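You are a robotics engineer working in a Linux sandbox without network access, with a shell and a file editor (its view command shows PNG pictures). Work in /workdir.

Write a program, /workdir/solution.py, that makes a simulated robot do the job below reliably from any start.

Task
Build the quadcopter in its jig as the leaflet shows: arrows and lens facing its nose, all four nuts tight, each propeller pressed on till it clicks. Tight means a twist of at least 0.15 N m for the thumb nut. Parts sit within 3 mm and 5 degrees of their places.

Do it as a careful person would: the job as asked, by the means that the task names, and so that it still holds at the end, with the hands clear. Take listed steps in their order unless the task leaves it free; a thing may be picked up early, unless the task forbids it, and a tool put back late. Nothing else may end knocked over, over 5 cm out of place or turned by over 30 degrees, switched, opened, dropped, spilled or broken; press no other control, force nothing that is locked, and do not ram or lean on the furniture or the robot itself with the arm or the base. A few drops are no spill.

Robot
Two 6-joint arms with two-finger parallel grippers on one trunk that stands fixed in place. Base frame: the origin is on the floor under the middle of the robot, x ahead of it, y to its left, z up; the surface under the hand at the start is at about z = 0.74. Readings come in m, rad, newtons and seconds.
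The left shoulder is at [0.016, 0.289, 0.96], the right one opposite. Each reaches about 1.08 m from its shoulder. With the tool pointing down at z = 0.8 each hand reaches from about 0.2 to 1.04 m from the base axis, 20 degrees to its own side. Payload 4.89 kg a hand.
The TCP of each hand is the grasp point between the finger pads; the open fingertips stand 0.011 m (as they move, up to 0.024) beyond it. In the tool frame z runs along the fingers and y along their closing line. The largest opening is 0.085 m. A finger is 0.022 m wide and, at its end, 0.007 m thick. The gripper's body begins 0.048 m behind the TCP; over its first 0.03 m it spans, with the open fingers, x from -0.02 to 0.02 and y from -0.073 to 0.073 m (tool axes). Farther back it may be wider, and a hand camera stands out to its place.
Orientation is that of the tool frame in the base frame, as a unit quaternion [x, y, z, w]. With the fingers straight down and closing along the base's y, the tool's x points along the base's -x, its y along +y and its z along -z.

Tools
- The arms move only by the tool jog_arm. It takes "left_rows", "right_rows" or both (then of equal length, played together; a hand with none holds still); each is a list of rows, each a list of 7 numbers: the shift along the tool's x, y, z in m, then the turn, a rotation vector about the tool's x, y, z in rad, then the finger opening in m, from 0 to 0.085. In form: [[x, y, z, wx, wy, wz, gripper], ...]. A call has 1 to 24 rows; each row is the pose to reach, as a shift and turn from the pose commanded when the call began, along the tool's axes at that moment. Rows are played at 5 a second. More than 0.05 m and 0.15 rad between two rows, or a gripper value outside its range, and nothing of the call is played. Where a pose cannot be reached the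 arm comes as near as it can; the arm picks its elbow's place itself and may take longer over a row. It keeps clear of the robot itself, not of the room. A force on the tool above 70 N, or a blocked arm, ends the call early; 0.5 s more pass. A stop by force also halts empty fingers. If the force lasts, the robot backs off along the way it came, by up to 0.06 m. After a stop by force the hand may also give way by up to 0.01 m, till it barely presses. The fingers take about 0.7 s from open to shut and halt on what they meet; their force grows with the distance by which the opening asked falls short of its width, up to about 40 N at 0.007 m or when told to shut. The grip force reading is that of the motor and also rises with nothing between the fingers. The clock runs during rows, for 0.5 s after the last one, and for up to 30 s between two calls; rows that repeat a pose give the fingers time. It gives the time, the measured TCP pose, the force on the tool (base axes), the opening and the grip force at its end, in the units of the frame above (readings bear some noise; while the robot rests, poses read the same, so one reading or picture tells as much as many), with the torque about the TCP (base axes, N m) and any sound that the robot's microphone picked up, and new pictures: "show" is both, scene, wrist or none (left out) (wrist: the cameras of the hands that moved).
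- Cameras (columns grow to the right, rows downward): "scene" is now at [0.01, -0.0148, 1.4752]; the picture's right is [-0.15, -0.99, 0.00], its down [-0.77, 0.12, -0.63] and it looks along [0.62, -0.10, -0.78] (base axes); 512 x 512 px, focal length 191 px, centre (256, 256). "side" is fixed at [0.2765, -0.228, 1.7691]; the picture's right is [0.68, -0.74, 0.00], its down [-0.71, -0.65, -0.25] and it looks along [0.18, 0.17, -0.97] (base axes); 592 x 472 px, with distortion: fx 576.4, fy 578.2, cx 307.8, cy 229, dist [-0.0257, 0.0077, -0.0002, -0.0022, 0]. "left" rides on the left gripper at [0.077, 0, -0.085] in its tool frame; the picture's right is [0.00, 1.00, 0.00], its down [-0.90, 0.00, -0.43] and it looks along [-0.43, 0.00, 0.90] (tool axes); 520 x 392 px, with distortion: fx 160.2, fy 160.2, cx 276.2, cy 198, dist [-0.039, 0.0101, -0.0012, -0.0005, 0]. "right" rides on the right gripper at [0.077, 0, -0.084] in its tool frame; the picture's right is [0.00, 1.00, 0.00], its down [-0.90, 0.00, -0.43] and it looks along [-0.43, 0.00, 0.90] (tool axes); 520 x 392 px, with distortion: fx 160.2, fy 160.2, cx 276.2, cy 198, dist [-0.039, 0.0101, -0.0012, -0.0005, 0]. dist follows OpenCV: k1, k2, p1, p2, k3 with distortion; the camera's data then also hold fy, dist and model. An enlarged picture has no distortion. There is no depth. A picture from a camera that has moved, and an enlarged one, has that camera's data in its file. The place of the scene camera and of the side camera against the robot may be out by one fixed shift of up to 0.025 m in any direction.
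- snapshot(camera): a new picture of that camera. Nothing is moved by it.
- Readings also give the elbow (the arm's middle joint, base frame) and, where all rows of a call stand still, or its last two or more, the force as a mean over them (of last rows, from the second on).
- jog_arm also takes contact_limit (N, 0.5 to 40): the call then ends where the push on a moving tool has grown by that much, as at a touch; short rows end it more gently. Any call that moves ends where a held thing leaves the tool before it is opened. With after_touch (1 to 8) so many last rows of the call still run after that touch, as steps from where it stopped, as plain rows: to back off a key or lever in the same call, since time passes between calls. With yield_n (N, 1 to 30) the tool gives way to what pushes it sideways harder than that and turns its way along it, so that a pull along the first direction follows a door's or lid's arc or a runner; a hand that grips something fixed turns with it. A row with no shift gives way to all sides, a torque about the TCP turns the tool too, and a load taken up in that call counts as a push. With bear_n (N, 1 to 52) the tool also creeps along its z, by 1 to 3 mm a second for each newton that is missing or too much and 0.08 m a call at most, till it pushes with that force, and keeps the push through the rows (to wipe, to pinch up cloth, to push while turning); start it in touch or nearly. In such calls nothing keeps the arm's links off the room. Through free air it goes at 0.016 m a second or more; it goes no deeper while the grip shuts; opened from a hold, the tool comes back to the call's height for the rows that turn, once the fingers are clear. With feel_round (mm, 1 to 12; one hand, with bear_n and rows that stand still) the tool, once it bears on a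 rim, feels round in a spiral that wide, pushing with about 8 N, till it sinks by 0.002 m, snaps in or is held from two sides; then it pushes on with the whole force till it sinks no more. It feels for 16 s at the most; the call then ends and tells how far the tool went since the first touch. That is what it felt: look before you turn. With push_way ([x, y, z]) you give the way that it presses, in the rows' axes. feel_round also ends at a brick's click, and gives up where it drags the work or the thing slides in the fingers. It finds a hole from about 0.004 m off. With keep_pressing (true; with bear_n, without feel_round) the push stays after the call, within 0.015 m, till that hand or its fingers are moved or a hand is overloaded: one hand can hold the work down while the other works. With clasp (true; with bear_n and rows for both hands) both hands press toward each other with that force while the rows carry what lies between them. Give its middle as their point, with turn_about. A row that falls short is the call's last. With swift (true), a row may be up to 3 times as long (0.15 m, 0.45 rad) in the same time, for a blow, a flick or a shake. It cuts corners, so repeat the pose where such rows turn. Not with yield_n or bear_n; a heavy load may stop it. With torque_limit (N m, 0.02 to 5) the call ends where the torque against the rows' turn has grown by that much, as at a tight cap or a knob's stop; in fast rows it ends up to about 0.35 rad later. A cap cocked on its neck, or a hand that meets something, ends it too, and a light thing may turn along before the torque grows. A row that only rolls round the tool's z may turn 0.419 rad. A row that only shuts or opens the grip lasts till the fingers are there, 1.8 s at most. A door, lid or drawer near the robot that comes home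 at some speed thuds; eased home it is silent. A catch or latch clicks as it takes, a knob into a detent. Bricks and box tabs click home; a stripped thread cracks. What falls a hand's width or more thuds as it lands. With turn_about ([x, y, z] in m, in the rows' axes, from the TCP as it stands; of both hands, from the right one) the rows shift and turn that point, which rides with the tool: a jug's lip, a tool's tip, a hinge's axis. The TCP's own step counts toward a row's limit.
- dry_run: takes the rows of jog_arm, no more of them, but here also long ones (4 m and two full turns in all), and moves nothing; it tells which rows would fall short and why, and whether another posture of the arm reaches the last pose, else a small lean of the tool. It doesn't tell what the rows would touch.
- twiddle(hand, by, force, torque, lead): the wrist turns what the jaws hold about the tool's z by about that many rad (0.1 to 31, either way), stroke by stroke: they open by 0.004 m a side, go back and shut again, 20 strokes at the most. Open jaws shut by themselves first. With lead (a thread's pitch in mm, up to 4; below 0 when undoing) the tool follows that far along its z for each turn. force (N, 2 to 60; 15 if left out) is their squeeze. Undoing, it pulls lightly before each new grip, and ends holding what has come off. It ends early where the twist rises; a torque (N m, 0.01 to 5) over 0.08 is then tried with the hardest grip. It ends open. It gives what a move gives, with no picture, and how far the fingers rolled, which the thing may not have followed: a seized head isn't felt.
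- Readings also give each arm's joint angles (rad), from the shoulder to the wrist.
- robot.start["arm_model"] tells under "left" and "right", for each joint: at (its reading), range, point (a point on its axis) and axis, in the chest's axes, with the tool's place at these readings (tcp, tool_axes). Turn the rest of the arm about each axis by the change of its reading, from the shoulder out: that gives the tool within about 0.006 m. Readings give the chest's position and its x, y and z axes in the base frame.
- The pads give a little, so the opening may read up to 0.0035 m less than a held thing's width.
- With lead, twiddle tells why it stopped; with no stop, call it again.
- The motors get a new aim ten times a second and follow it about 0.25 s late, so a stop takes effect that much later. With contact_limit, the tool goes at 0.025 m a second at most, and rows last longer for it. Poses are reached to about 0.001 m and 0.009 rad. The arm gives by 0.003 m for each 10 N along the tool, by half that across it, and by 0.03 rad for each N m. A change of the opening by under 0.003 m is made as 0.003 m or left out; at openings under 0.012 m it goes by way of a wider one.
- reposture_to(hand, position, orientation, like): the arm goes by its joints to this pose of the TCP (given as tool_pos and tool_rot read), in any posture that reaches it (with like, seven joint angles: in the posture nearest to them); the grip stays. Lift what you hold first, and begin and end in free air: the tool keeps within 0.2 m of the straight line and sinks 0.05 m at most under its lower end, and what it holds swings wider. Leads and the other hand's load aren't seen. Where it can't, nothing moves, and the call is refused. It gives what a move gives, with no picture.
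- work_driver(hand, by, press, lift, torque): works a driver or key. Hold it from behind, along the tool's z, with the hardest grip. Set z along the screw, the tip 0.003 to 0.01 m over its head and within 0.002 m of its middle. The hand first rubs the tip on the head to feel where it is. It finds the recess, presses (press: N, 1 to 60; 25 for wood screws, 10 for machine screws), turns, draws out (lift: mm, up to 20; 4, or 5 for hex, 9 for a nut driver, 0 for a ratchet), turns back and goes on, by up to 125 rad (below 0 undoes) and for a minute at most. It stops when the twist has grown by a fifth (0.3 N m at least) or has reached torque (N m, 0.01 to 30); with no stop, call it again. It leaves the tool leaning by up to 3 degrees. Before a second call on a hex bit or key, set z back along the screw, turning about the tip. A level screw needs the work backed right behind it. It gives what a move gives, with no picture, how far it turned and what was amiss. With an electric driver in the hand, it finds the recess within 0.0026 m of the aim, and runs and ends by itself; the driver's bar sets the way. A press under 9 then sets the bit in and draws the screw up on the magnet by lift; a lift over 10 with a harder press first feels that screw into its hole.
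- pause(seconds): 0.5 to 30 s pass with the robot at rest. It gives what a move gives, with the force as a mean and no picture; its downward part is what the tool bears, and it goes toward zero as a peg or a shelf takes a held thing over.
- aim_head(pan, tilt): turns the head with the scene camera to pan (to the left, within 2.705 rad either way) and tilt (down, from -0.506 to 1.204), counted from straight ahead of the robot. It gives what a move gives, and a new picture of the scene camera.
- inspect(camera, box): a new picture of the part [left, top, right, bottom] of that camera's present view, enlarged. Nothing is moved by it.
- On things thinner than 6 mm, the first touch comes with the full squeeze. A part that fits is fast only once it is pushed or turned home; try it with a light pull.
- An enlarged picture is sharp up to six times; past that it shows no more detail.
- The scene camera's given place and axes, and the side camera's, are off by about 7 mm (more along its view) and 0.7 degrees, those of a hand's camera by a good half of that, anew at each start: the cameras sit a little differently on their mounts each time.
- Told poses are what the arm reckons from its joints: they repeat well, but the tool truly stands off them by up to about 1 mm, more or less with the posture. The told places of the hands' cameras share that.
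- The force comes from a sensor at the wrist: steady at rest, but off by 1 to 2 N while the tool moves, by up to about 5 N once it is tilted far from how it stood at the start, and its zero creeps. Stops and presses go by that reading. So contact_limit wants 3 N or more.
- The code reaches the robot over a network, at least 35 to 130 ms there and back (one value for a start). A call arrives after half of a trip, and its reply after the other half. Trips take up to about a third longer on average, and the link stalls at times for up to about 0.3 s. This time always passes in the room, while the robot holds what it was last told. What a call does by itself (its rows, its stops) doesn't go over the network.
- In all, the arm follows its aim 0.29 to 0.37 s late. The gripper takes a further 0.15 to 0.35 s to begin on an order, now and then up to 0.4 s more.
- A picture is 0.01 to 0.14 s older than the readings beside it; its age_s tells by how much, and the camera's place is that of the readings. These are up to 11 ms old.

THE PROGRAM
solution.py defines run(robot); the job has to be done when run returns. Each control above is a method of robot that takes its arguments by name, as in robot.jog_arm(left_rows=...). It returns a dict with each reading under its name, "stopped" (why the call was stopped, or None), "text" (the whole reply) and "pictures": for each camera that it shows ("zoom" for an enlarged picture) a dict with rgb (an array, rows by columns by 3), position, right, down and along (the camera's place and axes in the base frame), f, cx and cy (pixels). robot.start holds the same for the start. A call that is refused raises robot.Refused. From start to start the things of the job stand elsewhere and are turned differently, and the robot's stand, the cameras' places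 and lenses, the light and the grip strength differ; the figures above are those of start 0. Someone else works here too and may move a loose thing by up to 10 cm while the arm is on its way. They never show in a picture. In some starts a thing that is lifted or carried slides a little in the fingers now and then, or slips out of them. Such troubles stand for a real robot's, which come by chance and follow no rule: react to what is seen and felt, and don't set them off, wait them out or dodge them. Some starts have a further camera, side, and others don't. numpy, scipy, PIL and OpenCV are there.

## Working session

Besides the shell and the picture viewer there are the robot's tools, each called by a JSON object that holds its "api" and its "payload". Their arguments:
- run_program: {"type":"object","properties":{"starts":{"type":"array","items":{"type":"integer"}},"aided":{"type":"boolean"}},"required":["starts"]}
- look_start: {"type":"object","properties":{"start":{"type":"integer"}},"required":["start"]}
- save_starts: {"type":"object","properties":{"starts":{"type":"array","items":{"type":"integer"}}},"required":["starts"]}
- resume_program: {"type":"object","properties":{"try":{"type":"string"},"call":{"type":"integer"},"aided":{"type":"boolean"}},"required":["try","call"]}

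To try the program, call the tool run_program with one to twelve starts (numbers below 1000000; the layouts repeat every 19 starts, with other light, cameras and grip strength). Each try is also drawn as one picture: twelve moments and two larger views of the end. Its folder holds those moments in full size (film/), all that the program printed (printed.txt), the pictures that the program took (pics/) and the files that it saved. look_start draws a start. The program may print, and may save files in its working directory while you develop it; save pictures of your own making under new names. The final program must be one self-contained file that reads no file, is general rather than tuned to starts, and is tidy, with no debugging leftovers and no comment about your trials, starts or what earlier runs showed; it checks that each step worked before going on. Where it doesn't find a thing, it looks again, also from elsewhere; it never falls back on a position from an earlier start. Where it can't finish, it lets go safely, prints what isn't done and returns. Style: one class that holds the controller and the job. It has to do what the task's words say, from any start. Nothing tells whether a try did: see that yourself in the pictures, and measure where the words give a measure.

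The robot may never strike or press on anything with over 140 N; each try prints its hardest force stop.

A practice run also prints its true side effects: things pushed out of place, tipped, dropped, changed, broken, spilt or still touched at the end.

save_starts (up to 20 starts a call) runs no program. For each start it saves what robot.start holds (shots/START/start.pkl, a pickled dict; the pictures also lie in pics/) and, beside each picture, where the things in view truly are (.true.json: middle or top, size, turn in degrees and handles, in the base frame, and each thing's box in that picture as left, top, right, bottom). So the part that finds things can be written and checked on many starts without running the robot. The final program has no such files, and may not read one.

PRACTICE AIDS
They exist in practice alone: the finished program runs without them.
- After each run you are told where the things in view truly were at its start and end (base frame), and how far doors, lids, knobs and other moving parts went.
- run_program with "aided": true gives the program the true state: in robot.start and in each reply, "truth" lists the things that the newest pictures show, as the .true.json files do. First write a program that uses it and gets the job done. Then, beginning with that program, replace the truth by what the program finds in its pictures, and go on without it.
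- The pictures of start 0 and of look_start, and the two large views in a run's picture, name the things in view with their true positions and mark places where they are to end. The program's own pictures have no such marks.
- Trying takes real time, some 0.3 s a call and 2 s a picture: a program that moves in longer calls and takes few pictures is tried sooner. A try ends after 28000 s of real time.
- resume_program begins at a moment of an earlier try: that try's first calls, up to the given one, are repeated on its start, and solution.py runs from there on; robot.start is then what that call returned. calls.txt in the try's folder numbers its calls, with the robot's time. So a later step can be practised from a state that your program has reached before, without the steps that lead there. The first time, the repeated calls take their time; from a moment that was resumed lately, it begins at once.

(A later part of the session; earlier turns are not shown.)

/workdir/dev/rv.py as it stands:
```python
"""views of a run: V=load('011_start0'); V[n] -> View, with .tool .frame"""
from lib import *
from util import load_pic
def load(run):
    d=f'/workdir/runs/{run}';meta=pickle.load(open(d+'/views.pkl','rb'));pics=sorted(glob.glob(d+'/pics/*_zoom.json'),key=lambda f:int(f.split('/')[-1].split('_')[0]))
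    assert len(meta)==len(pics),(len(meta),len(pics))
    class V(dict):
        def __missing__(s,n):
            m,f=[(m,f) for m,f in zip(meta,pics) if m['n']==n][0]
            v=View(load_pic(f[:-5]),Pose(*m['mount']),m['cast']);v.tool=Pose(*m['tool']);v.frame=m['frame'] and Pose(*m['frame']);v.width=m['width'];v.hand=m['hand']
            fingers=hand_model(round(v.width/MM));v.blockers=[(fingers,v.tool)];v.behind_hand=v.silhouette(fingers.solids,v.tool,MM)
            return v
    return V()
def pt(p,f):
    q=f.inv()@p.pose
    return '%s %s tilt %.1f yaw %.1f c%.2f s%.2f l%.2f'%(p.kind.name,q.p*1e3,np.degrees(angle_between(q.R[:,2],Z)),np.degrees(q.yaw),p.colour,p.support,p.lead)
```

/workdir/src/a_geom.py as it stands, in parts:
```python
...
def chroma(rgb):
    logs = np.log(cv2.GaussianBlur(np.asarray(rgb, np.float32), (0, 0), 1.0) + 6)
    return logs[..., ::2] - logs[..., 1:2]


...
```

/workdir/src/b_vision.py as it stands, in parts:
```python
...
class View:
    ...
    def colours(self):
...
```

{"api": "run_program", "payload": {"starts": [133,135,136,138,141,142,143,145,146,148,149,150]}}

```text
start 133: the program ran to its end; ended at 1777 s after 743 calls; force stops 0; side effects: none; picture: runs/017_start133/film.png
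truly, at the start (base frame, m): motor arm middle [0.402, 0.131, 0.778], turned -90.0 degrees; spacer sleeve middle [0.494, -0.04, 0.766], turned 149.0 degrees; motor arm middle [0.454, 0.131, 0.778], turned -90.0 degrees; spacer sleeve middle [0.694, 0.16, 0.752], turned -63.0 degrees; motor arm middle [0.506, 0.131, 0.778], turned -90.0 degrees; spacer sleeve middle [0.685, 0.001, 0.752], turned -56.0 degrees; motor arm middle [0.558, 0.131, 0.778], turned -90.0 degrees; spacer sleeve middle [0.683, 0.072, 0.752], turned 150.0 degrees; speed controller middle [0.407, -0.262, 0.761], turned -73.0 degrees; flight controller middle [0.634, -0.19, 0.762], turned 38.0 degrees; flight camera middle [0.689, -0.388, 0.753], turned 52.0 degrees; top plate middle [0.605, -0.4, 0.767], turned -90.0 degrees; thumb nut middle [0.336, -0.241, 0.747], turned -122.0 degrees; push-on propeller middle [0.392, -0.376, 0.77], turned -90.0 degrees; thumb nut middle [0.471, 0.039, 0.761], turned -77.0 degrees; push-on propeller middle [0.432, -0.376, 0.77], turned -90.0 degrees
truly, at the end (base frame, m): motor arm middle [0.448, -0.058, 0.784], turned 135.0 degrees; spacer sleeve middle [0.538, -0.093, 0.786], turned 129.0 degrees; motor arm middle [0.448, -0.181, 0.784], turned -135.0 degrees; spacer sleeve middle [0.484, -0.093, 0.786], turned -51.0 degrees; motor arm middle [0.572, -0.182, 0.784], turned -45.0 degrees; spacer sleeve middle [0.537, -0.147, 0.786], turned -110.0 degrees; motor arm middle [0.573, -0.058, 0.784], turned 44.0 degrees; spacer sleeve middle [0.483, -0.146, 0.786], turned -172.0 degrees; speed controller middle [0.51, -0.119, 0.774], turned -91.0 degrees; flight controller middle [0.51, -0.12, 0.784], turned -91.0 degrees; flight camera middle [0.571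, -0.12, 0.78], turned -91.0 degrees; top plate middle [0.51, -0.119, 0.804], turned -90.0 degrees; thumb nut middle [0.483, -0.146, 0.808], turned -162.0 degrees; push-on propeller middle [0.418, -0.028, 0.802], turned -45.0 degrees; thumb nut middle [0.484, -0.092, 0.808], turned -131.0 degrees; push-on propeller middle [0.418, -0.211, 0.802], turned 42.0 degrees
Setback: the speed controller slipped out of the fingers
The quadcopter is built.

start 135: the program ran to its end; ended at 1776 s after 747 calls; force stops 0; side effects: none; picture: runs/017_start135/film.png
truly, at the start (base frame, m): motor arm middle [0.402, 0.281, 0.778], turned -90.0 degrees; spacer sleeve middle [0.587, 0.404, 0.752], turned -112.0 degrees; motor arm middle [0.454, 0.281, 0.778], turned -90.0 degrees; spacer sleeve middle [0.685, 0.268, 0.752], turned -88.0 degrees; motor arm middle [0.506, 0.281, 0.778], turned -90.0 degrees; spacer sleeve middle [0.676, 0.031, 0.752], turned 56.0 degrees; motor arm middle [0.558, 0.281, 0.778], turned -90.0 degrees; spacer sleeve middle [0.66, 0.192, 0.766], turned -152.0 degrees; speed controller middle [0.567, -0.066, 0.761], turned -146.0 degrees; flight controller middle [0.676, -0.115, 0.756], turned 140.0 degrees; flight camera middle [0.624, 0.065, 0.767], turned 75.0 degrees; top plate middle [0.605, -0.25, 0.767], turned -90.0 degrees; thumb nut middle [0.357, 0.336, 0.761], turned 150.0 degrees; push-on propeller middle [0.392, -0.226, 0.77], turned -90.0 degrees; thumb nut middle [0.339, -0.09, 0.747], turned 75.0 degrees; push-on propeller middle [0.432, -0.226, 0.77], turned -90.0 degrees
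truly, at the end (base frame, m): motor arm middle [0.448, 0.093, 0.784], turned 135.0 degrees; spacer sleeve middle [0.483, 0.058, 0.786], turned -143.0 degrees; motor arm middle [0.448, -0.031, 0.784], turned -135.0 degrees; spacer sleeve middle [0.537, 0.004, 0.786], turned -111.0 degrees; motor arm middle [0.572, -0.031, 0.784], turned -45.0 degrees; spacer sleeve middle [0.537, 0.057, 0.786], turned 110.0 degrees; motor arm middle [0.573, 0.092, 0.784], turned 46.0 degrees; spacer sleeve middle [0.483, 0.004, 0.786], turned -129.0 degrees; speed controller middle [0.51, 0.03, 0.774], turned -90.0 degrees; flight controller middle [0.51, 0.03, 0.784], turned -90.0 degrees; flight camera middle [0.57, 0.03, 0.78], turned -90.0 degrees; top plate middle [0.511, 0.03, 0.804], turned -90.0 degrees; thumb nut middle [0.484, 0.058, 0.808], turned 108.0 degrees; push-on propeller middle [0.418, 0.123, 0.802], turned -44.0 degrees; thumb nut middle [0.537, 0.003, 0.808], turned 27.0 degrees; push-on propeller middle [0.418, -0.061, 0.802], turned -135.0 degrees
The quadcopter is built.

start 136: the program ran to its end; ended at 1894 s after 829 calls; force stops 0; side effects: none; picture: runs/017_start136/film.png
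truly, at the start (base frame, m): motor arm middle [0.402, 0.181, 0.778], turned -90.0 degrees; spacer sleeve middle [0.563, 0.287, 0.752], turned -28.0 degrees; motor arm middle [0.454, 0.181, 0.778], turned -90.0 degrees; spacer sleeve middle [0.683, 0.201, 0.746], turned -97.0 degrees; motor arm middle [0.506, 0.181, 0.778], turned -90.0 degrees; spacer sleeve middle [0.6, -0.109, 0.766], turned -83.0 degrees; motor arm middle [0.558, 0.181, 0.778], turned -90.0 degrees; spacer sleeve middle [0.674, -0.173, 0.752], turned 62.0 degrees; speed controller middle [0.582, -0.27, 0.761], turned -92.0 degrees; flight controller middle [0.697, -0.356, 0.748], turned -119.0 degrees; flight camera middle [0.604, 0.059, 0.767], turned -153.0 degrees; top plate middle [0.605, -0.35, 0.767], turned -90.0 degrees; thumb nut middle [0.437, -0.181, 0.761], turned 73.0 degrees; push-on propeller middle [0.392, -0.326, 0.77], turned -90.0 degrees; thumb nut middle [0.372, -0.176, 0.761], turned -38.0 degrees; push-on propeller middle [0.432, -0.326, 0.77], turned -90.0 degrees
truly, at the end (base frame, m): motor arm middle [0.449, -0.008, 0.784], turned 136.0 degrees; spacer sleeve middle [0.538, -0.097, 0.786], turned -60.0 degrees; motor arm middle [0.449, -0.132, 0.784], turned -134.0 degrees; spacer sleeve middle [0.537, -0.043, 0.786], turned 65.0 degrees; motor arm middle [0.572, -0.131, 0.784], turned -45.0 degrees; spacer sleeve middle [0.483, -0.097, 0.786], turned -82.0 degrees; motor arm middle [0.573, -0.008, 0.784], turned 45.0 degrees; spacer sleeve middle [0.484, -0.043, 0.786], turned 45.0 degrees; speed controller middle [0.51, -0.07, 0.774], turned -90.0 degrees; flight controller middle [0.51, -0.07, 0.784], turned -90.0 degrees; flight camera middle [0.571,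 -0.07, 0.78], turned -90.0 degrees; top plate middle [0.51, -0.069, 0.804], turned -90.0 degrees; thumb nut middle [0.537, -0.097, 0.808], turned 41.0 degrees; push-on propeller middle [0.418, 0.021, 0.802], turned -45.0 degrees; thumb nut middle [0.484, -0.042, 0.808], turned -77.0 degrees; push-on propeller middle [0.42, -0.162, 0.802], turned -136.0 degrees
Setback: the orange propeller is no longer where it was
Setback: the orange propeller is no longer where it was
Setback: the orange propeller is no longer where it was
Setback: the orange propeller is no longer where it was
The quadcopter is built.

start 138: the program ran to its end; ended at 1709 s after 703 calls; force stops 0; side effects: none; picture: runs/017_start138/film.png
truly, at the start (base frame, m): motor arm middle [0.352, 0.181, 0.778], turned -90.0 degrees; spacer sleeve middle [0.493, 0.006, 0.766], turned -135.0 degrees; motor arm middle [0.404, 0.181, 0.778], turned -90.0 degrees; spacer sleeve middle [0.594, -0.074, 0.766], turned 3.0 degrees; motor arm middle [0.456, 0.181, 0.778], turned -90.0 degrees; spacer sleeve middle [0.624, 0.239, 0.752], turned -112.0 degrees; motor arm middle [0.508, 0.181, 0.778], turned -90.0 degrees; spacer sleeve middle [0.608, 0.024, 0.766], turned -60.0 degrees; speed controller middle [0.507, -0.198, 0.761], turned 155.0 degrees; flight controller middle [0.661, -0.317, 0.748], turned -106.0 degrees; flight camera middle [0.596, -0.178, 0.767], turned -79.0 degrees; top plate middle [0.555, -0.35, 0.767], turned -90.0 degrees; thumb nut middle [0.397, 0.06, 0.761], turned 158.0 degrees; push-on propeller middle [0.342, -0.326, 0.77], turned -90.0 degrees; thumb nut middle [0.366, -0.098, 0.761], turned 100.0 degrees; push-on propeller middle [0.382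, -0.326, 0.77], turned -90.0 degrees
truly, at the end (base frame, m): motor arm middle [0.398, -0.008, 0.784], turned 135.0 degrees; spacer sleeve middle [0.487, -0.043, 0.786], turned -113.0 degrees; motor arm middle [0.398, -0.131, 0.784], turned -135.0 degrees; spacer sleeve middle [0.487, -0.097, 0.786], turned -13.0 degrees; motor arm middle [0.523, -0.008, 0.784], turned 45.0 degrees; spacer sleeve middle [0.433, -0.042, 0.786], turned -112.0 degrees; motor arm middle [0.521, -0.132, 0.784], turned -46.0 degrees; spacer sleeve middle [0.433, -0.097, 0.786], turned -61.0 degrees; speed controller middle [0.46, -0.07, 0.774], turned -91.0 degrees; flight controller middle [0.46, -0.07, 0.784], turned -91.0 degrees; flight camera middle [0.52, -0.071, 0.78], turned -91.0 degrees; top plate middle [0.46, -0.07, 0.804], turned -90.0 degrees; thumb nut middle [0.433, -0.042, 0.808], turned 88.0 degrees; push-on propeller middle [0.368, 0.022, 0.802], turned -45.0 degrees; thumb nut middle [0.487, -0.097, 0.808], turned 45.0 degrees; push-on propeller middle [0.368, -0.161, 0.802], turned -136.0 degrees
The quadcopter is built.

start 141: the program ran to its end; ended at 1851 s after 785 calls; force stops 0; side effects: none; picture: runs/017_start141/film.png
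truly, at the start (base frame, m): motor arm middle [0.452, 0.231, 0.778], turned -90.0 degrees; spacer sleeve middle [0.731, 0.325, 0.752], turned 13.0 degrees; motor arm middle [0.504, 0.231, 0.778], turned -90.0 degrees; spacer sleeve middle [0.722, -0.088, 0.752], turned 41.0 degrees; motor arm middle [0.556, 0.231, 0.778], turned -90.0 degrees; spacer sleeve middle [0.645, -0.095, 0.766], turned 134.0 degrees; motor arm middle [0.608, 0.231, 0.778], turned -90.0 degrees; spacer sleeve middle [0.742, 0.239, 0.752], turned -67.0 degrees; speed controller middle [0.545, -0.119, 0.761], turned 125.0 degrees; flight controller middle [0.756, -0.294, 0.748], turned -41.0 degrees; flight camera middle [0.673, 0.116, 0.767], turned 111.0 degrees; top plate middle [0.655, -0.3, 0.767], turned -90.0 degrees; thumb nut middle [0.621, 0.057, 0.761], turned -174.0 degrees; push-on propeller middle [0.442, -0.276, 0.77], turned -90.0 degrees; thumb nut middle [0.368, 0.106, 0.747], turned -7.0 degrees; push-on propeller middle [0.482, -0.276, 0.77], turned -90.0 degrees
truly, at the end (base frame, m): motor arm middle [0.499, 0.042, 0.784], turned 136.0 degrees; spacer sleeve middle [0.588, -0.047, 0.786], turned -22.0 degrees; motor arm middle [0.498, -0.082, 0.784], turned -135.0 degrees; spacer sleeve middle [0.534, 0.008, 0.786], turned 11.0 degrees; motor arm middle [0.622, -0.082, 0.784], turned -46.0 degrees; spacer sleeve middle [0.533, -0.047, 0.786], turned 140.0 degrees; motor arm middle [0.622, 0.042, 0.784], turned 45.0 degrees; spacer sleeve middle [0.587, 0.008, 0.786], turned -67.0 degrees; speed controller middle [0.56, -0.019, 0.774], turned -90.0 degrees; flight controller middle [0.561, -0.019, 0.784], turned -90.0 degrees; flight camera middle [0.621, -0.019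, 0.78], turned -90.0 degrees; top plate middle [0.56, -0.019, 0.804], turned -90.0 degrees; thumb nut middle [0.588, 0.008, 0.808], turned 127.0 degrees; push-on propeller middle [0.468, 0.072, 0.802], turned -44.0 degrees; thumb nut middle [0.534, 0.008, 0.808], turned -17.0 degrees; push-on propeller middle [0.468, -0.112, 0.802], turned -136.0 degrees
The quadcopter is built.

start 142: the program ran to its end; ended at 1966 s after 852 calls; force stops 0; side effects: none; picture: runs/017_start142/film.png
truly, at the start (base frame, m): motor arm middle [0.402, 0.181, 0.778], turned -90.0 degrees; spacer sleeve middle [0.427, 0.089, 0.766], turned 101.0 degrees; motor arm middle [0.454, 0.181, 0.778], turned -90.0 degrees; spacer sleeve middle [0.619, 0.082, 0.766], turned 108.0 degrees; motor arm middle [0.506, 0.181, 0.778], turned -90.0 degrees; spacer sleeve middle [0.631, 0.05, 0.766], turned 86.0 degrees; motor arm middle [0.558, 0.181, 0.778], turned -90.0 degrees; spacer sleeve middle [0.616, -0.188, 0.766], turned -94.0 degrees; speed controller middle [0.506, -0.164, 0.761], turned -140.0 degrees; flight controller middle [0.669, -0.22, 0.756], turned 5.0 degrees; flight camera middle [0.679, -0.142, 0.753], turned 20.0 degrees; top plate middle [0.605, -0.35, 0.767], turned -90.0 degrees; thumb nut middle [0.402, -0.206, 0.761], turned 177.0 degrees; push-on propeller middle [0.392, -0.326, 0.77], turned -90.0 degrees; thumb nut middle [0.337, 0.192, 0.747], turned 51.0 degrees; push-on propeller middle [0.432, -0.326, 0.77], turned -90.0 degrees
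truly, at the end (base frame, m): motor arm middle [0.449, -0.131, 0.784], turned -135.0 degrees; spacer sleeve middle [0.483, -0.096, 0.786], turned 132.0 degrees; motor arm middle [0.572, -0.132, 0.784], turned -45.0 degrees; spacer sleeve middle [0.484, -0.043, 0.786], turned 143.0 degrees; motor arm middle [0.573, -0.008, 0.784], turned 45.0 degrees; spacer sleeve middle [0.537, -0.043, 0.786], turned 66.0 degrees; motor arm middle [0.449, -0.008, 0.784], turned 135.0 degrees; spacer sleeve middle [0.537, -0.097, 0.786], turned -85.0 degrees; speed controller middle [0.511, -0.07, 0.774], turned -90.0 degrees; flight controller middle [0.51, -0.07, 0.784], turned -90.0 degrees; flight camera middle [0.571, -0.07, 0.78], turned -90.0 degrees; top plate middle [0.51, -0.07, 0.804], turned -90.0 degrees; thumb nut middle [0.537, -0.097, 0.808], turned 78.0 degrees; push-on propeller middle [0.418, 0.022, 0.802], turned -45.0 degrees; thumb nut middle [0.484, -0.042, 0.808], turned -6.0 degrees; push-on propeller middle [0.419, -0.161, 0.802], turned -135.0 degrees
Setback: the motor arm slipped out of the fingers
Setback: the rear right arm has shifted in the fingers
Setback: the sleeve is no longer where it was
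The quadcopter is built.

start 143: the program ran to its end; ended at 2079 s after 881 calls; force stops 0; side effects: none; picture: runs/017_start143/film.png
truly, at the start (base frame, m): motor arm middle [0.402, 0.181, 0.778], turned -90.0 degrees; spacer sleeve middle [0.358, 0.075, 0.766], turned -146.0 degrees; motor arm middle [0.454, 0.181, 0.778], turned -90.0 degrees; spacer sleeve middle [0.592, 0.087, 0.766], turned 53.0 degrees; motor arm middle [0.506, 0.181, 0.778], turned -90.0 degrees; spacer sleeve middle [0.682, 0.009, 0.752], turned 136.0 degrees; motor arm middle [0.558, 0.181, 0.778], turned -90.0 degrees; spacer sleeve middle [0.599, -0.03, 0.766], turned -97.0 degrees; speed controller middle [0.573, -0.206, 0.761], turned 155.0 degrees; flight controller middle [0.644, -0.142, 0.762], turned 150.0 degrees; flight camera middle [0.624, 0.024, 0.767], turned 141.0 degrees; top plate middle [0.605, -0.35, 0.767], turned -90.0 degrees; thumb nut middle [0.493, 0.053, 0.761], turned 81.0 degrees; push-on propeller middle [0.392, -0.326, 0.77], turned -90.0 degrees; thumb nut middle [0.584, -0.144, 0.761], turned -113.0 degrees; push-on propeller middle [0.432, -0.326, 0.77], turned -90.0 degrees
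truly, at the end (base frame, m): motor arm middle [0.448, -0.008, 0.784], turned 136.0 degrees; spacer sleeve middle [0.483, -0.096, 0.786], turned -101.0 degrees; motor arm middle [0.448, -0.131, 0.784], turned -135.0 degrees; spacer sleeve middle [0.483, -0.043, 0.786], turned 52.0 degrees; motor arm middle [0.572, -0.132, 0.784], turned -45.0 degrees; spacer sleeve middle [0.538, -0.097, 0.786], turned 107.0 degrees; motor arm middle [0.572, -0.008, 0.784], turned 46.0 degrees; spacer sleeve middle [0.537, -0.043, 0.786], turned -81.0 degrees; speed controller middle [0.51, -0.07, 0.774], turned -91.0 degrees; flight controller middle [0.51, -0.07, 0.784], turned -91.0 degrees; flight camera middle [0.57, -0.071, 0.78], turned -91.0 degrees; top plate middle [0.51, -0.069, 0.804], turned -91.0 degrees; thumb nut middle [0.483, -0.097, 0.808], turned 41.0 degrees; push-on propeller middle [0.418, 0.022, 0.802], turned -45.0 degrees; thumb nut middle [0.537, -0.097, 0.808], turned 150.0 degrees; push-on propeller middle [0.418, -0.161, 0.802], turned -135.0 degrees
Setback: the camera was not gripped squarely
The quadcopter is built.

start 145: the program ran to its end; ended at 2384 s after 1144 calls; force stops 0; side effects: none; picture: runs/017_start145/film.png
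truly, at the start (base frame, m): motor arm middle [0.302, 0.131, 0.778], turned -90.0 degrees; spacer sleeve middle [0.578, 0.183, 0.746], turned -91.0 degrees; motor arm middle [0.354, 0.131, 0.778], turned -90.0 degrees; spacer sleeve middle [0.549, -0.023, 0.766], turned 36.0 degrees; motor arm middle [0.406, 0.131, 0.778], turned -90.0 degrees; spacer sleeve middle [0.577, -0.056, 0.752], turned 25.0 degrees; motor arm middle [0.458, 0.131, 0.778], turned -90.0 degrees; spacer sleeve middle [0.501, 0.042, 0.766], turned -48.0 degrees; speed controller middle [0.441, -0.247, 0.761], turned -96.0 degrees; flight controller middle [0.577, -0.301, 0.756], turned -66.0 degrees; flight camera middle [0.529, -0.185, 0.767], turned -1.0 degrees; top plate middle [0.505, -0.4, 0.767], turned -90.0 degrees; thumb nut middle [0.283, 0.03, 0.761], turned 134.0 degrees; push-on propeller middle [0.292, -0.376, 0.77], turned -90.0 degrees; thumb nut middle [0.245, -0.311, 0.749], turned -127.0 degrees; push-on propeller middle [0.332, -0.376, 0.77], turned -90.0 degrees
truly, at the end (base frame, m): motor arm middle [0.348, -0.058, 0.784], turned 136.0 degrees; spacer sleeve middle [0.383, -0.093, 0.786], turned -66.0 degrees; motor arm middle [0.349, -0.182, 0.784], turned -134.0 degrees; spacer sleeve middle [0.438, -0.094, 0.786], turned 37.0 degrees; motor arm middle [0.472, -0.182, 0.784], turned -45.0 degrees; spacer sleeve middle [0.437, -0.147, 0.786], turned -22.0 degrees; motor arm middle [0.472, -0.059, 0.784], turned 45.0 degrees; spacer sleeve middle [0.383, -0.147, 0.786], turned -38.0 degrees; speed controller middle [0.41, -0.12, 0.774], turned -91.0 degrees; flight controller middle [0.41, -0.12, 0.784], turned -91.0 degrees; flight camera middle [0.47, -0.121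, 0.78], turned -91.0 degrees; top plate middle [0.411, -0.12, 0.804], turned -91.0 degrees; thumb nut middle [0.437, -0.093, 0.808], turned 72.0 degrees; push-on propeller middle [0.318, -0.028, 0.802], turned 135.0 degrees; thumb nut middle [0.383, -0.147, 0.808], turned -138.0 degrees; push-on propeller middle [0.319, -0.212, 0.802], turned 45.0 degrees
Setback: the sleeve is no longer where it was
Setback: the thumb nut is no longer where it was
Setback: the fingers met something beside the part
Setback: the thumb nut is no longer where it was
Setback: the fingers met something beside the part
Setback: the thumb nut is no longer where it was
Setback: the thumb nut slipped out of the fingers
Setback: the thumb nut is no longer where it was
Setback: the thumb nut is no longer where it was
The quadcopter is built.

start 146: the program ran to its end; ended at 1875 s after 764 calls; force stops 0; side effects: none; picture: runs/017_start146/film.png
truly, at the start (base frame, m): motor arm middle [0.402, 0.131, 0.778], turned -90.0 degrees; spacer sleeve middle [0.537, 0.048, 0.766], turned 159.0 degrees; motor arm middle [0.454, 0.131, 0.778], turned -90.0 degrees; spacer sleeve middle [0.684, 0.182, 0.752], turned 28.0 degrees; motor arm middle [0.506, 0.131, 0.778], turned -90.0 degrees; spacer sleeve middle [0.68, -0.023, 0.752], turned 6.0 degrees; motor arm middle [0.558, 0.131, 0.778], turned -90.0 degrees; spacer sleeve middle [0.679, -0.09, 0.752], turned 135.0 degrees; speed controller middle [0.476, -0.223, 0.761], turned 59.0 degrees; flight controller middle [0.671, -0.164, 0.76], turned -133.0 degrees; flight camera middle [0.591, 0.02, 0.767], turned 12.0 degrees; top plate middle [0.605, -0.4, 0.767], turned -90.0 degrees; thumb nut middle [0.589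, -0.248, 0.761], turned 156.0 degrees; push-on propeller middle [0.392, -0.376, 0.77], turned -90.0 degrees; thumb nut middle [0.342, -0.265, 0.747], turned 144.0 degrees; push-on propeller middle [0.432, -0.376, 0.77], turned -90.0 degrees
truly, at the end (base frame, m): motor arm middle [0.571, -0.182, 0.784], turned -45.0 degrees; spacer sleeve middle [0.538, -0.093, 0.786], turned 172.0 degrees; motor arm middle [0.449, -0.058, 0.784], turned 135.0 degrees; spacer sleeve middle [0.483, -0.092, 0.786], turned 11.0 degrees; motor arm middle [0.572, -0.059, 0.784], turned 45.0 degrees; spacer sleeve middle [0.483, -0.147, 0.786], turned 36.0 degrees; motor arm middle [0.449, -0.181, 0.784], turned -134.0 degrees; spacer sleeve middle [0.536, -0.147, 0.786], turned 90.0 degrees; speed controller middle [0.51, -0.12, 0.774], turned -91.0 degrees; flight controller middle [0.51, -0.12, 0.784], turned -91.0 degrees; flight camera middle [0.57, -0.12, 0.78], turned -91.0 degrees; top plate middle [0.51, -0.12, 0.804], turned -90.0 degrees; thumb nut middle [0.537, -0.147, 0.808], turned 71.0 degrees; push-on propeller middle [0.419, -0.028, 0.802], turned -45.0 degrees; thumb nut middle [0.484, -0.092, 0.808], turned 100.0 degrees; push-on propeller middle [0.419, -0.212, 0.802], turned 45.0 degrees
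Setback: the front left arm has shifted in the fingers
Setback: the front right arm has shifted in the fingers
The quadcopter is built.

start 148: the program ran to its end; ended at 1783 s after 792 calls; force stops 0; side effects: none; picture: runs/017_start148/film.png
truly, at the start (base frame, m): motor arm middle [0.402, 0.281, 0.778], turned -90.0 degrees; spacer sleeve middle [0.47, 0.199, 0.766], turned -141.0 degrees; motor arm middle [0.454, 0.281, 0.778], turned -90.0 degrees; spacer sleeve middle [0.68, 0.337, 0.746], turned 96.0 degrees; motor arm middle [0.506, 0.281, 0.778], turned -90.0 degrees; spacer sleeve middle [0.687, -0.042, 0.752], turned -70.0 degrees; motor arm middle [0.558, 0.281, 0.778], turned -90.0 degrees; spacer sleeve middle [0.664, 0.172, 0.766], turned 148.0 degrees; speed controller middle [0.578, -0.34, 0.755], turned 23.0 degrees; flight controller middle [0.663, -0.093, 0.757], turned -9.0 degrees; flight camera middle [0.614, -0.109, 0.767], turned -78.0 degrees; top plate middle [0.605, -0.25, 0.767], turned -90.0 degrees; thumb nut middle [0.335, 0.279, 0.747], turned 178.0 degrees; push-on propeller middle [0.392, -0.226, 0.77], turned -90.0 degrees; thumb nut middle [0.356, 0.21, 0.761], turned -177.0 degrees; push-on propeller middle [0.432, -0.226, 0.77], turned -90.0 degrees
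truly, at the end (base frame, m): motor arm middle [0.449, 0.092, 0.784], turned 135.0 degrees; spacer sleeve middle [0.537, 0.003, 0.786], turned -141.0 degrees; motor arm middle [0.449, -0.032, 0.784], turned -134.0 degrees; spacer sleeve middle [0.483, 0.058, 0.786], turned 16.0 degrees; motor arm middle [0.572, -0.032, 0.784], turned -45.0 degrees; spacer sleeve middle [0.538, 0.058, 0.786], turned -57.0 degrees; motor arm middle [0.573, 0.091, 0.784], turned 44.0 degrees; spacer sleeve middle [0.484, 0.003, 0.786], turned 133.0 degrees; speed controller middle [0.51, 0.031, 0.774], turned -90.0 degrees; flight controller middle [0.51, 0.031, 0.784], turned -90.0 degrees; flight camera middle [0.571, 0.031, 0.78], turned -90.0 degrees; top plate middle [0.511, 0.031, 0.804], turned -90.0 degrees; thumb nut middle [0.483, 0.058, 0.808], turned 147.0 degrees; push-on propeller middle [0.419, 0.122, 0.802], turned -45.0 degrees; thumb nut middle [0.483, 0.004, 0.808], turned 148.0 degrees; push-on propeller middle [0.419, -0.063, 0.802], turned -135.0 degrees
Setback: the flight controller was not gripped squarely
The quadcopter is built.

start 149: the program ran to its end; ended at 1851 s after 855 calls; force stops 0; side effects: none; picture: runs/017_start149/film.png
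truly, at the start (base frame, m): motor arm middle [0.302, 0.231, 0.778], turned -90.0 degrees; spacer sleeve middle [0.421, 0.352, 0.752], turned -169.0 degrees; motor arm middle [0.354, 0.231, 0.778], turned -90.0 degrees; spacer sleeve middle [0.542, 0.081, 0.766], turned 173.0 degrees; motor arm middle [0.406, 0.231, 0.778], turned -90.0 degrees; spacer sleeve middle [0.591, 0.166, 0.752], turned 106.0 degrees; motor arm middle [0.458, 0.231, 0.778], turned -90.0 degrees; spacer sleeve middle [0.493, 0.046, 0.766], turned 15.0 degrees; speed controller middle [0.346, -0.148, 0.761], turned -153.0 degrees; flight controller middle [0.566, -0.155, 0.757], turned 112.0 degrees; flight camera middle [0.521, -0.091, 0.767], turned -104.0 degrees; top plate middle [0.505, -0.3, 0.767], turned -90.0 degrees; thumb nut middle [0.313, 0.096, 0.761], turned 142.0 degrees; push-on propeller middle [0.292, -0.276, 0.77], turned -90.0 degrees; thumb nut middle [0.227, 0.027, 0.747], turned 112.0 degrees; push-on propeller middle [0.332, -0.276, 0.77], turned -90.0 degrees
truly, at the end (base frame, m): motor arm middle [0.349, 0.042, 0.784], turned 135.0 degrees; spacer sleeve middle [0.384, 0.008, 0.786], turned 100.0 degrees; motor arm middle [0.349, -0.081, 0.784], turned -135.0 degrees; spacer sleeve middle [0.436, -0.047, 0.786], turned 140.0 degrees; motor arm middle [0.472, -0.082, 0.784], turned -44.0 degrees; spacer sleeve middle [0.383, -0.047, 0.786], turned 143.0 degrees; motor arm middle [0.473, 0.042, 0.784], turned 45.0 degrees; spacer sleeve middle [0.437, 0.007, 0.786], turned 38.0 degrees; speed controller middle [0.41, -0.02, 0.774], turned -91.0 degrees; flight controller middle [0.41, -0.02, 0.784], turned -91.0 degrees; flight camera middle [0.47, -0.021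, 0.78], turned -91.0 degrees; top plate middle [0.411, -0.02, 0.804], turned -90.0 degrees; thumb nut middle [0.383, -0.047, 0.808], turned 75.0 degrees; push-on propeller middle [0.318, 0.072, 0.802], turned -44.0 degrees; thumb nut middle [0.437, -0.047, 0.808], turned 62.0 degrees; push-on propeller middle [0.318, -0.111, 0.802], turned -136.0 degrees
Setback: the camera is no longer where it was
Setback: the top plate slipped out of the fingers
The quadcopter is built.

start 150: the program ran to its end; ended at 2281 s after 1138 calls; force stops 0; side effects: none; picture: runs/017_start150/film.png
truly, at the start (base frame, m): motor arm middle [0.352, 0.331, 0.778], turned -90.0 degrees; spacer sleeve middle [0.609, 0.412, 0.766], turned -108.0 degrees; motor arm middle [0.404, 0.331, 0.778], turned -90.0 degrees; spacer sleeve middle [0.632, 0.142, 0.746], turned -89.0 degrees; motor arm middle [0.456, 0.331, 0.778], turned -90.0 degrees; spacer sleeve middle [0.597, 0.217, 0.766], turned -12.0 degrees; motor arm middle [0.508, 0.331, 0.778], turned -90.0 degrees; spacer sleeve middle [0.671, 0.324, 0.752], turned 13.0 degrees; speed controller middle [0.489, -0.046, 0.761], turned -153.0 degrees; flight controller middle [0.613, 0.074, 0.756], turned 87.0 degrees; flight camera middle [0.67, -0.048, 0.753], turned -56.0 degrees; top plate middle [0.555, -0.2, 0.767], turned -90.0 degrees; thumb nut middle [0.288, 0.17, 0.747], turned -118.0 degrees; push-on propeller middle [0.342, -0.176, 0.77], turned -90.0 degrees; thumb nut middle [0.294, -0.082, 0.747], turned -138.0 degrees; push-on propeller middle [0.382, -0.176, 0.77], turned -90.0 degrees
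truly, at the end (base frame, m): motor arm middle [0.399, 0.142, 0.784], turned 135.0 degrees; spacer sleeve middle [0.433, 0.053, 0.786], turned -108.0 degrees; motor arm middle [0.399, 0.019, 0.784], turned -135.0 degrees; spacer sleeve middle [0.433, 0.108, 0.786], turned 37.0 degrees; motor arm middle [0.522, 0.142, 0.784], turned 45.0 degrees; spacer sleeve middle [0.487, 0.107, 0.786], turned -8.0 degrees; motor arm middle [0.522, 0.018, 0.784], turned -44.0 degrees; spacer sleeve middle [0.487, 0.053, 0.786], turned 10.0 degrees; speed controller middle [0.46, 0.08, 0.774], turned -90.0 degrees; flight controller middle [0.46, 0.08, 0.784], turned -90.0 degrees; flight camera middle [0.521, 0.079, 0.78], turned -90.0 degrees; top plate middle [0.46, 0.08, 0.804], turned -90.0 degrees; thumb nut middle [0.433, 0.053, 0.808], turned -157.0 degrees; push-on propeller middle [0.368, 0.172, 0.802], turned -44.0 degrees; thumb nut middle [0.434, 0.107, 0.808], turned -177.0 degrees; push-on propeller middle [0.369, -0.012, 0.802], turned -135.0 degrees
Setback: the motor arm slipped out of the fingers
Setback: the motor arm is no longer where it was
Setback: the camera is no longer where it was
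Setback: the camera is no longer where it was
Setback: the sleeve slipped out of the fingers
Setback: the sleeve was not gripped squarely
Setback: the sleeve was not gripped squarely
Setback: the thumb nut is no longer where it was
The quadcopter is built.
```

```bash
cd /workdir; cat dev/sec.sh; grep -nE "==|SETBACK|chose|reloc|identify|RECOVER|SURVEY|examine" runs/017_start136/log.txt | awk '/front right propeller/{f=1} f' | cut -c1-175 | head -60
```

```text
#!/bin/bash
# sec.sh RUN 'from-regex' [nlines] [cut]
awk -v pat="$2" 'f||$0~pat{f=1;print}' /workdir/runs/$1/log.txt | grep -v "settle miss\|^  File\|^    [a-z]\|^ *[~^]" | head -${3:-40} | cut -c1-${4:-230}
346:1641.6 c670  == front right propeller
348:1644.4 c672    chose right orange propeller [1.6 -254.7 -4.0] tilt 0.0 yaw -90.4 c0.96 s0.47 l0.61
349:1653.3 c675  !! SETBACK in relocate : the orange propeller is no longer where it was
350:1653.3 c675  RECOVER; last located orange propeller [2.1 -256.3 -4.4] tilt 0.0 yaw 89.6 c0.36 s0.36 l0.30
351:1658.1 c679    identify [   2.2 -294.    -5.5] orange propeller [1.9 -256.6 -1.9] tilt 0.0 yaw -90.4 c0.68 s0.36 l0.48
352:1658.1 c679  == front right propeller
354:1661.6 c681    chose right orange propeller [1.9 -256.6 -1.9] tilt 0.0 yaw -90.4 c0.68 s0.36 l0.48
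355:1670.4 c684  !! SETBACK in relocate : the orange propeller is no longer where it was
356:1670.4 c684  RECOVER; last located orange propeller [2.0 -256.3 -4.6] tilt 0.0 yaw 89.6 c0.35 s0.36 l0.32
357:1675.0 c688    identify [   1.8 -294.3   -5.5] orange propeller [1.9 -256.3 -3.8] tilt 0.0 yaw 89.7 c0.68 s0.35 l0.48
358:1675.0 c688  == front right propeller
360:1678.6 c690    chose right orange propeller [1.9 -256.3 -3.8] tilt 0.0 yaw 89.7 c0.68 s0.35 l0.48
361:1687.2 c693  !! SETBACK in relocate : the orange propeller is no longer where it was
362:1687.2 c693  RECOVER; last located orange propeller [2.1 -256.1 -3.9] tilt 0.0 yaw 89.6 c0.39 s0.36 l0.31
363:1691.7 c697    identify [   2.2 -293.3   -5.5] orange propeller [1.8 -256.4 -2.6] tilt 0.0 yaw -90.4 c0.68 s0.36 l0.49
364:1691.7 c697  == front right propeller
366:1695.2 c699    chose right orange propeller [1.8 -256.4 -2.6] tilt 0.0 yaw -90.4 c0.68 s0.36 l0.49
367:1703.8 c702  !! SETBACK in relocate : the orange propeller is no longer where it was
368:1703.8 c702  RECOVER; last located orange propeller [2.1 -256.0 -4.5] tilt 0.0 yaw -90.4 c0.35 s0.36 l0.30
369:1708.5 c706    identify [   1.8 -294.7   -5.5] orange propeller [1.9 -256.4 -2.5] tilt 0.0 yaw 89.6 c0.67 s0.36 l0.49
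370:1708.5 c706  == front right propeller
372:1712.0 c708    chose right orange propeller [1.9 -256.4 -2.5] tilt 0.0 yaw 89.6 c0.67 s0.36 l0.49
373:1721.2 c711    reloc 1 orange propeller [2.0 -256.3 -2.6] tilt 0.0 yaw 89.6 c0.65 s0.35 l0.44
375:1723.7 c715    reloc 2 orange propeller [2.0 -256.1 -4.5] tilt 0.0 yaw 89.7 c0.75 s0.38 l0.34
389:1767.5 c747    examine OK orange propeller [92.6 -91.2 25.6] tilt 0.0 yaw 135.2 c0.89 s0.43 l0.34 d [0.2 0.  0. ]
390:1767.5 c747  == rear right propeller
392:1770.4 c749    chose right green propeller [-78.1 -255.9 -4.8] tilt 0.0 yaw -89.7 c0.98 s0.38 l0.46
393:1779.2 c752    reloc 1 green propeller [-78.1 -255.7 -4.8] tilt 0.0 yaw -89.7 c0.97 s0.27 l0.39
395:1781.8 c756    reloc 2 green propeller [-78.1 -255.7 -5.4] tilt 0.0 yaw -89.8 c0.97 s0.29 l0.98
409:1825.5 c787    examine OK green propeller [-89.8 -92.0 25.6] tilt 0.0 yaw -135.7 c0.98 s0.40 l0.98 d [0.7 0.9 0. ]
410:1825.5 c787  == rear left propeller
412:1828.5 c789    chose right orange propeller [-118.0 -255.8 -4.6] tilt 0.0 yaw 89.8 c0.86 s0.39 l0.52
413:1837.4 c792    reloc 1 orange propeller [-117.9 -256.2 -4.0] tilt 0.0 yaw -90.3 c0.68 s0.32 l0.28
415:1840.0 c796    reloc 2 orange propeller [-117.9 -256.1 -4.3] tilt 0.0 yaw 89.7 c0.80 s0.38 l0.33
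428:1882.5 c826    examine OK orange propeller [-91.3 90.3 25.6] tilt 0.0 yaw 134.7 c0.73 s0.37 l0.33 d [ 0.8 -0.3  0. ]
```

```bash
cd /workdir && ls runs/017_start136/ | grep -E "s06[67]|s07[01]" | tr '\n' ' '; sed -n 102,137p src/a_geom.py; sed -n 1,75p src/b_vision.py
```

```text
s0670_seat_green_propeller.jpg s0675_fail.jpg s0679_id.jpg s0702_fail.jpg s0706_id.jpg s0711_loc_orange_propeller.jpg s0715_loc_orange_propeller.jpg # ---------------------------------------------------------------- colours

MAT, WOOD, GREY, RED, ORANGE, YELLOW, LIME, GREEN, BLUE, WHITE, BLACK, PALE, KNOWN = range(13)
NEUTRAL = (GREY, PALE, WHITE, BLACK)
MAT_CHROMA = np.array([-0.16, 0.08])

# From glare to shade each colour follows a trail in the plane (log R/G, log B/G).
TRAILS = [(MAT, 0.05, [(-0.15, 0.08), (-0.24, 0.11)]),
          (WOOD, 0.06, [(0.17, -0.23), (0.31, -0.40)]),
          (GREY, 0.05, [(0.02, 0.0), (0.08, -0.05)]),
          (RED, 0.07, [(0.35, 0.05), (0.8, 0.0), (1.3, -0.2), (1.7, -0.3), (1.1, -0.5), (0.85, -0.38)]),
          (ORANGE, 0.06, [(0.48, -0.35), (0.68, -0.7), (0.8, -1.1), (0.9, -1.7)]),
          (YELLOW, 0.06, [(0.0, -0.25), (0.04, -0.55), (0.26, -1.0), (0.25, -1.7), (0.5, -1.3), (0.43, -0.85)]),
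          (LIME, 0.07, [(-0.18, -0.45), (-0.45, -1.0), (-0.6, -1.7)]),
          (GREEN, 0.06, [(-0.13, -0.17), (-0.4, -0.29), (-1.2, -0.6)]),
          (BLUE, 0.06, [(-0.03, 0.27), (-0.3, 0.55), (-0.9, 0.9)])]

# How much a pixel's colour speaks for a paint. Unless named, pale grey counts as grey and any other colour as -1.
PAINTS = {"red": {RED: 1, ORANGE: 0.3, BLACK: 0},
          "brass": {YELLOW: 1, WHITE: 0.8, ORANGE: 0, LIME: 0, GREEN: 0, BLACK: 0, GREY: -0.5},
          "yellow": {YELLOW: 1, WHITE: 0.3, GREY: -0.5},
          "green": {GREEN: 1, LIME: 0.7, YELLOW: 0.3, BLACK: 0.3, WHITE: -0.5},
          "blue": {BLUE: 1, YELLOW: 0.3, BLACK: 0.3, WHITE: -0.5},
          "lime": {LIME: 1, GREEN: 0.3, WHITE: 0},
          "orange": {ORANGE: 1, RED: 0.5, WHITE: 0, YELLOW: 0, WOOD: -0.2},
          "amber": {YELLOW: 3, ORANGE: 3, WOOD: 2},
          "cream": {WHITE: 3, WOOD: 2, ORANGE: 1, GREY: 0.5},
          "white": {WHITE: 2, GREY: 1.5},
          "grey": {GREY: 1, BLACK: 1, WHITE: 0.3},
          "steel": {GREY: 1, WHITE: 1, BLACK: 1, ORANGE: 1, WOOD: 0, RED: 0.5, MAT: -0.2},
          "lens": {GREY: 4, BLACK: 4, PALE: -0.5, MAT: -2, WOOD: -2, YELLOW: -3},
          "hole": {BLACK: 1.5, GREY: 0.5, MAT: 0.5, WOOD: 0.5, RED: 0.5, ORANGE: 0, YELLOW: 0, GREEN: 0, BLUE: 0},
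          "leg": {BLUE: 0.5, BLACK: 0.3, GREY: 0, MAT: -0.2}}
EVIDENCE = {paint: np.float32([{PALE: votes.get(GREY, -1), KNOWN: 0, **votes}.get(colour, -1)
                               for colour in range(KNOWN + 1)]) for paint, votes in PAINTS.items()}
EVIDENCE_TABLE = np.array(list(EVIDENCE.values()))
# ---------------------------------------------------------------- pictures

class View:
    """An undistorted picture with the pose of its camera (x right, y down, z along)."""

    def __init__(self, picture, mount=None, cast=(0, 0)):
        axes = np.stack([picture["right"], picture["down"], picture["along"]], 1)
        self.told = Pose(picture["position"], Rotation.from_matrix(axes).as_matrix())
        self.camera = self.told @ (mount or Pose())
        self.f = float(picture["f"])
        self.centre = np.array([picture["cx"], picture["cy"]], float) - 0.5
        self.rgb = np.asarray(picture["rgb"])
        self.size = np.array(self.rgb.shape[1::-1])
        self.tone = cv2.GaussianBlur(np.sqrt(self.rgb.astype(np.float32) / 255), (0, 0), 0.9)
        self.cast = np.asarray(cast)
        self.blockers = []
        self.behind_hand = np.zeros(self.size[::-1], bool)

    @cached_property
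    def colours(self):
        tint = chroma(self.rgb) - self.cast
        cell = np.clip(tint * 100 + 200.5, 0, 399).astype(int)
        colours = COLOUR_TABLE[cell[..., 0], cell[..., 1]]
        light = 255 * self.tone ** 2
        red, green, blue = light.transpose(2, 0, 1)
        shade = light.max(2) / np.median(light.max(2))
        colours[(colours == GREY) & (shade > 0.72)] = PALE
        colours[(colours == WOOD) & (shade < 0.45)] = BLACK
        colours[(colours == WOOD) & (red > 243) & (tint[..., 0] > 0.245)] = ORANGE
        colours[(green > 195) & (np.abs(red - green) < 14) & (blue > 0.76 * green)] = WHITE
        colours[light.max(2) < 32] = BLACK
        colours[self.behind_hand] = KNOWN
        return colours

    def pixels(self, points):
        local = (np.asarray(points) - self.camera.p) @ self.camera.R
        return self.f * local[..., :2] / np.maximum(local[..., 2:], 1e-3) + self.centre

    def rays(self, pixels):
        flat = (np.asarray(pixels, float) - self.centre) / self.f
        return unit(np.concatenate([flat, np.ones_like(flat[..., :1])], -1) @ self.camera.R.T)

    def on_level(self, pixels, height):
        rays = self.rays(pixels)
        return self.camera.p + rays * ((height - self.camera.p[2]) / rays[..., 2:])

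    def depth(self, points):
        return (points - self.camera.p) @ self.camera.R[:, 2]

    def scale(self, point):
        """Pixels to a metre at that point."""
        return self.f / max(self.depth(point), 0.05)

    def inside(self, pixels, margin=0):
        return np.all((pixels >= margin) & (pixels <= self.size - 1 - margin), -1)

    def shows(self, point, radius):
        """Whether a disc round a point lies in the picture and clear of the hand."""
        pixels = self.pixels(point + np.c_[circle(radius, sides=8), np.zeros(8)])
        u, v = np.round(pixels).astype(int).T
        return bool(self.inside(pixels).all() and not self.behind_hand[v, u].any())

    def blocked(self, points):
        covered = np.zeros(len(points), bool)
        for model, pose in self.blockers:
            back = pose.inv()
            covered |= model.hidden(back(points), back(self.camera.p))
        return covered

    def silhouette(self, solids, pose, margin=0.0):
        mask = np.zeros(self.size[::-1], np.uint8)
        for solid in solids:
            corners = np.clip(self.pixels(pose(solid.corners)), -5000, 5000)
            cv2.fillConvexPoly(mask, cv2.convexHull(np.round(corners).astype(np.int32)), 1)
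        if margin:
```

```bash
cd /workdir/dev && cat > v_col.py <<'E'
"""v_col.py RUN n [RUN n ...] -> picture + colour classes"""
from rv import *
pal = np.array([(90,140,170),(200,170,120),(128,128,128),(255,0,0),(255,128,0),(255,255,0),(128,255,0),(0,120,40),(0,0,255),(255,255,255),(0,0,0),(190,190,190),(255,0,255)], np.uint8)
rows=[];C={}
for run,n in zip(sys.argv[1::2],sys.argv[2::2]):
    v=C.setdefault(run,load(run))[int(n)];rows.append(np.vstack([v.rgb,pal[v.colours]]));print(run,n,v.cast)
im=np.hstack(rows);s=min(1,1500/im.shape[1]);cv2.imwrite('/workdir/view/m.png',cv2.resize(im[...,::-1],None,fx=s,fy=s,interpolation=cv2.INTER_AREA))
E
python v_col.py 017_start136 675 017_start136 711 017_start136 792
```

```text
017_start136 675 [ 0.01 -0.04]
017_start136 711 [ 0.01 -0.04]
017_start136 792 [ 0.01 -0.04]
```

View /workdir/view/m.png

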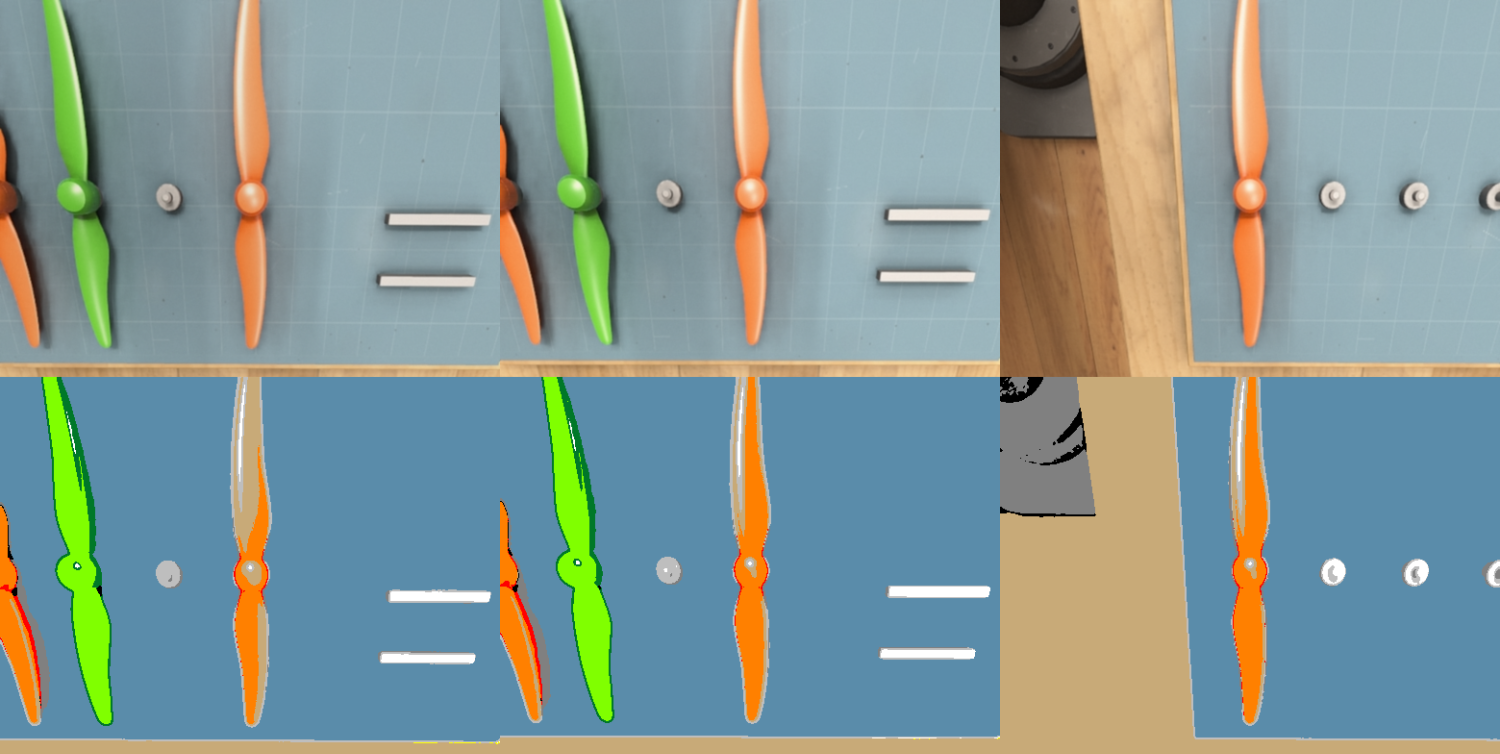

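```bash
cd /workdir/dev && cat > t_or.py <<'E'
from rv import *
V=load('017_start136')
def show(v,pts,name):
    t=chroma(v.rgb)-v.cast
    for u,w in pts: print(name,(u,w),v.rgb[w,u],np.round(t[w,u],2).tolist(),v.colours[w,u],'shade %.2f'%(v.rgb[w,u].max()/np.median(v.rgb.max(2))))
v=V[675];print(v.size)
show(v,[(246,60),(250,60),(256,60),(262,60),(268,60),(256,140),(264,140),(268,280),(272,280)],'prop')
show(v,[(100,388),(300,388),(300,380)],'wood')
v=V[792];show(v,[(140,100),(150,200),(160,300),(60,250),(100,350),(185,200)],'wood')
E
python t_or.py; grep -n "def chroma" -A8 ../src/a_geom.py
```

```text
[520 392]
prop (246, 60) [229 188 152] [0.17, -0.14] 1 shade 1.37
prop (250, 60) [235 228 214] [0.03, -0.03] 9 shade 1.41
prop (256, 60) [232 175 129] [0.26, -0.25] 1 shade 1.39
prop (262, 60) [232 158 102] [0.36, -0.37] 1 shade 1.39
prop (268, 60) [231 150  93] [0.39, -0.39] 1 shade 1.38
prop (256, 140) [231 171 126] [0.28, -0.25] 1 shade 1.38
prop (264, 140) [233 154  98] [0.39, -0.39] 1 shade 1.40
prop (268, 280) [232 153  99] [0.38, -0.37] 1 shade 1.39
prop (272, 280) [238 183 141] [0.26, -0.22] 1 shade 1.43
wood (100, 388) [198 155 107] [0.22, -0.32] 1 shade 1.19
wood (300, 388) [182 141  97] [0.23, -0.31] 1 shade 1.09
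wood (300, 380) [218 183 135] [0.15, -0.23] 1 shade 1.31
wood (140, 100) [229 191 143] [0.17, -0.23] 1 shade 1.23
wood (150, 200) [220 178 128] [0.19, -0.27] 1 shade 1.18
wood (160, 300) [214 173 124] [0.19, -0.28] 1 shade 1.15
wood (60, 250) [151 108  69] [0.3, -0.39] 1 shade 0.81
wood (100, 350) [171 122  77] [0.31, -0.39] 1 shade 0.92
wood (185, 200) [221 177 125] [0.2, -0.3] 1 shade 1.19
155:def chroma(rgb):
156-    logs = np.log(cv2.GaussianBlur(np.asarray(rgb, np.float32), (0, 0), 1.0) + 6)
157-    return logs[..., ::2] - logs[..., 1:2]
158-
159-
160-def disc(radius):
161-    size = 2 * max(1, int(round(radius))) + 1
162-    return cv2.getStructuringElement(cv2.MORPH_ELLIPSE, (size, size))
163-
```

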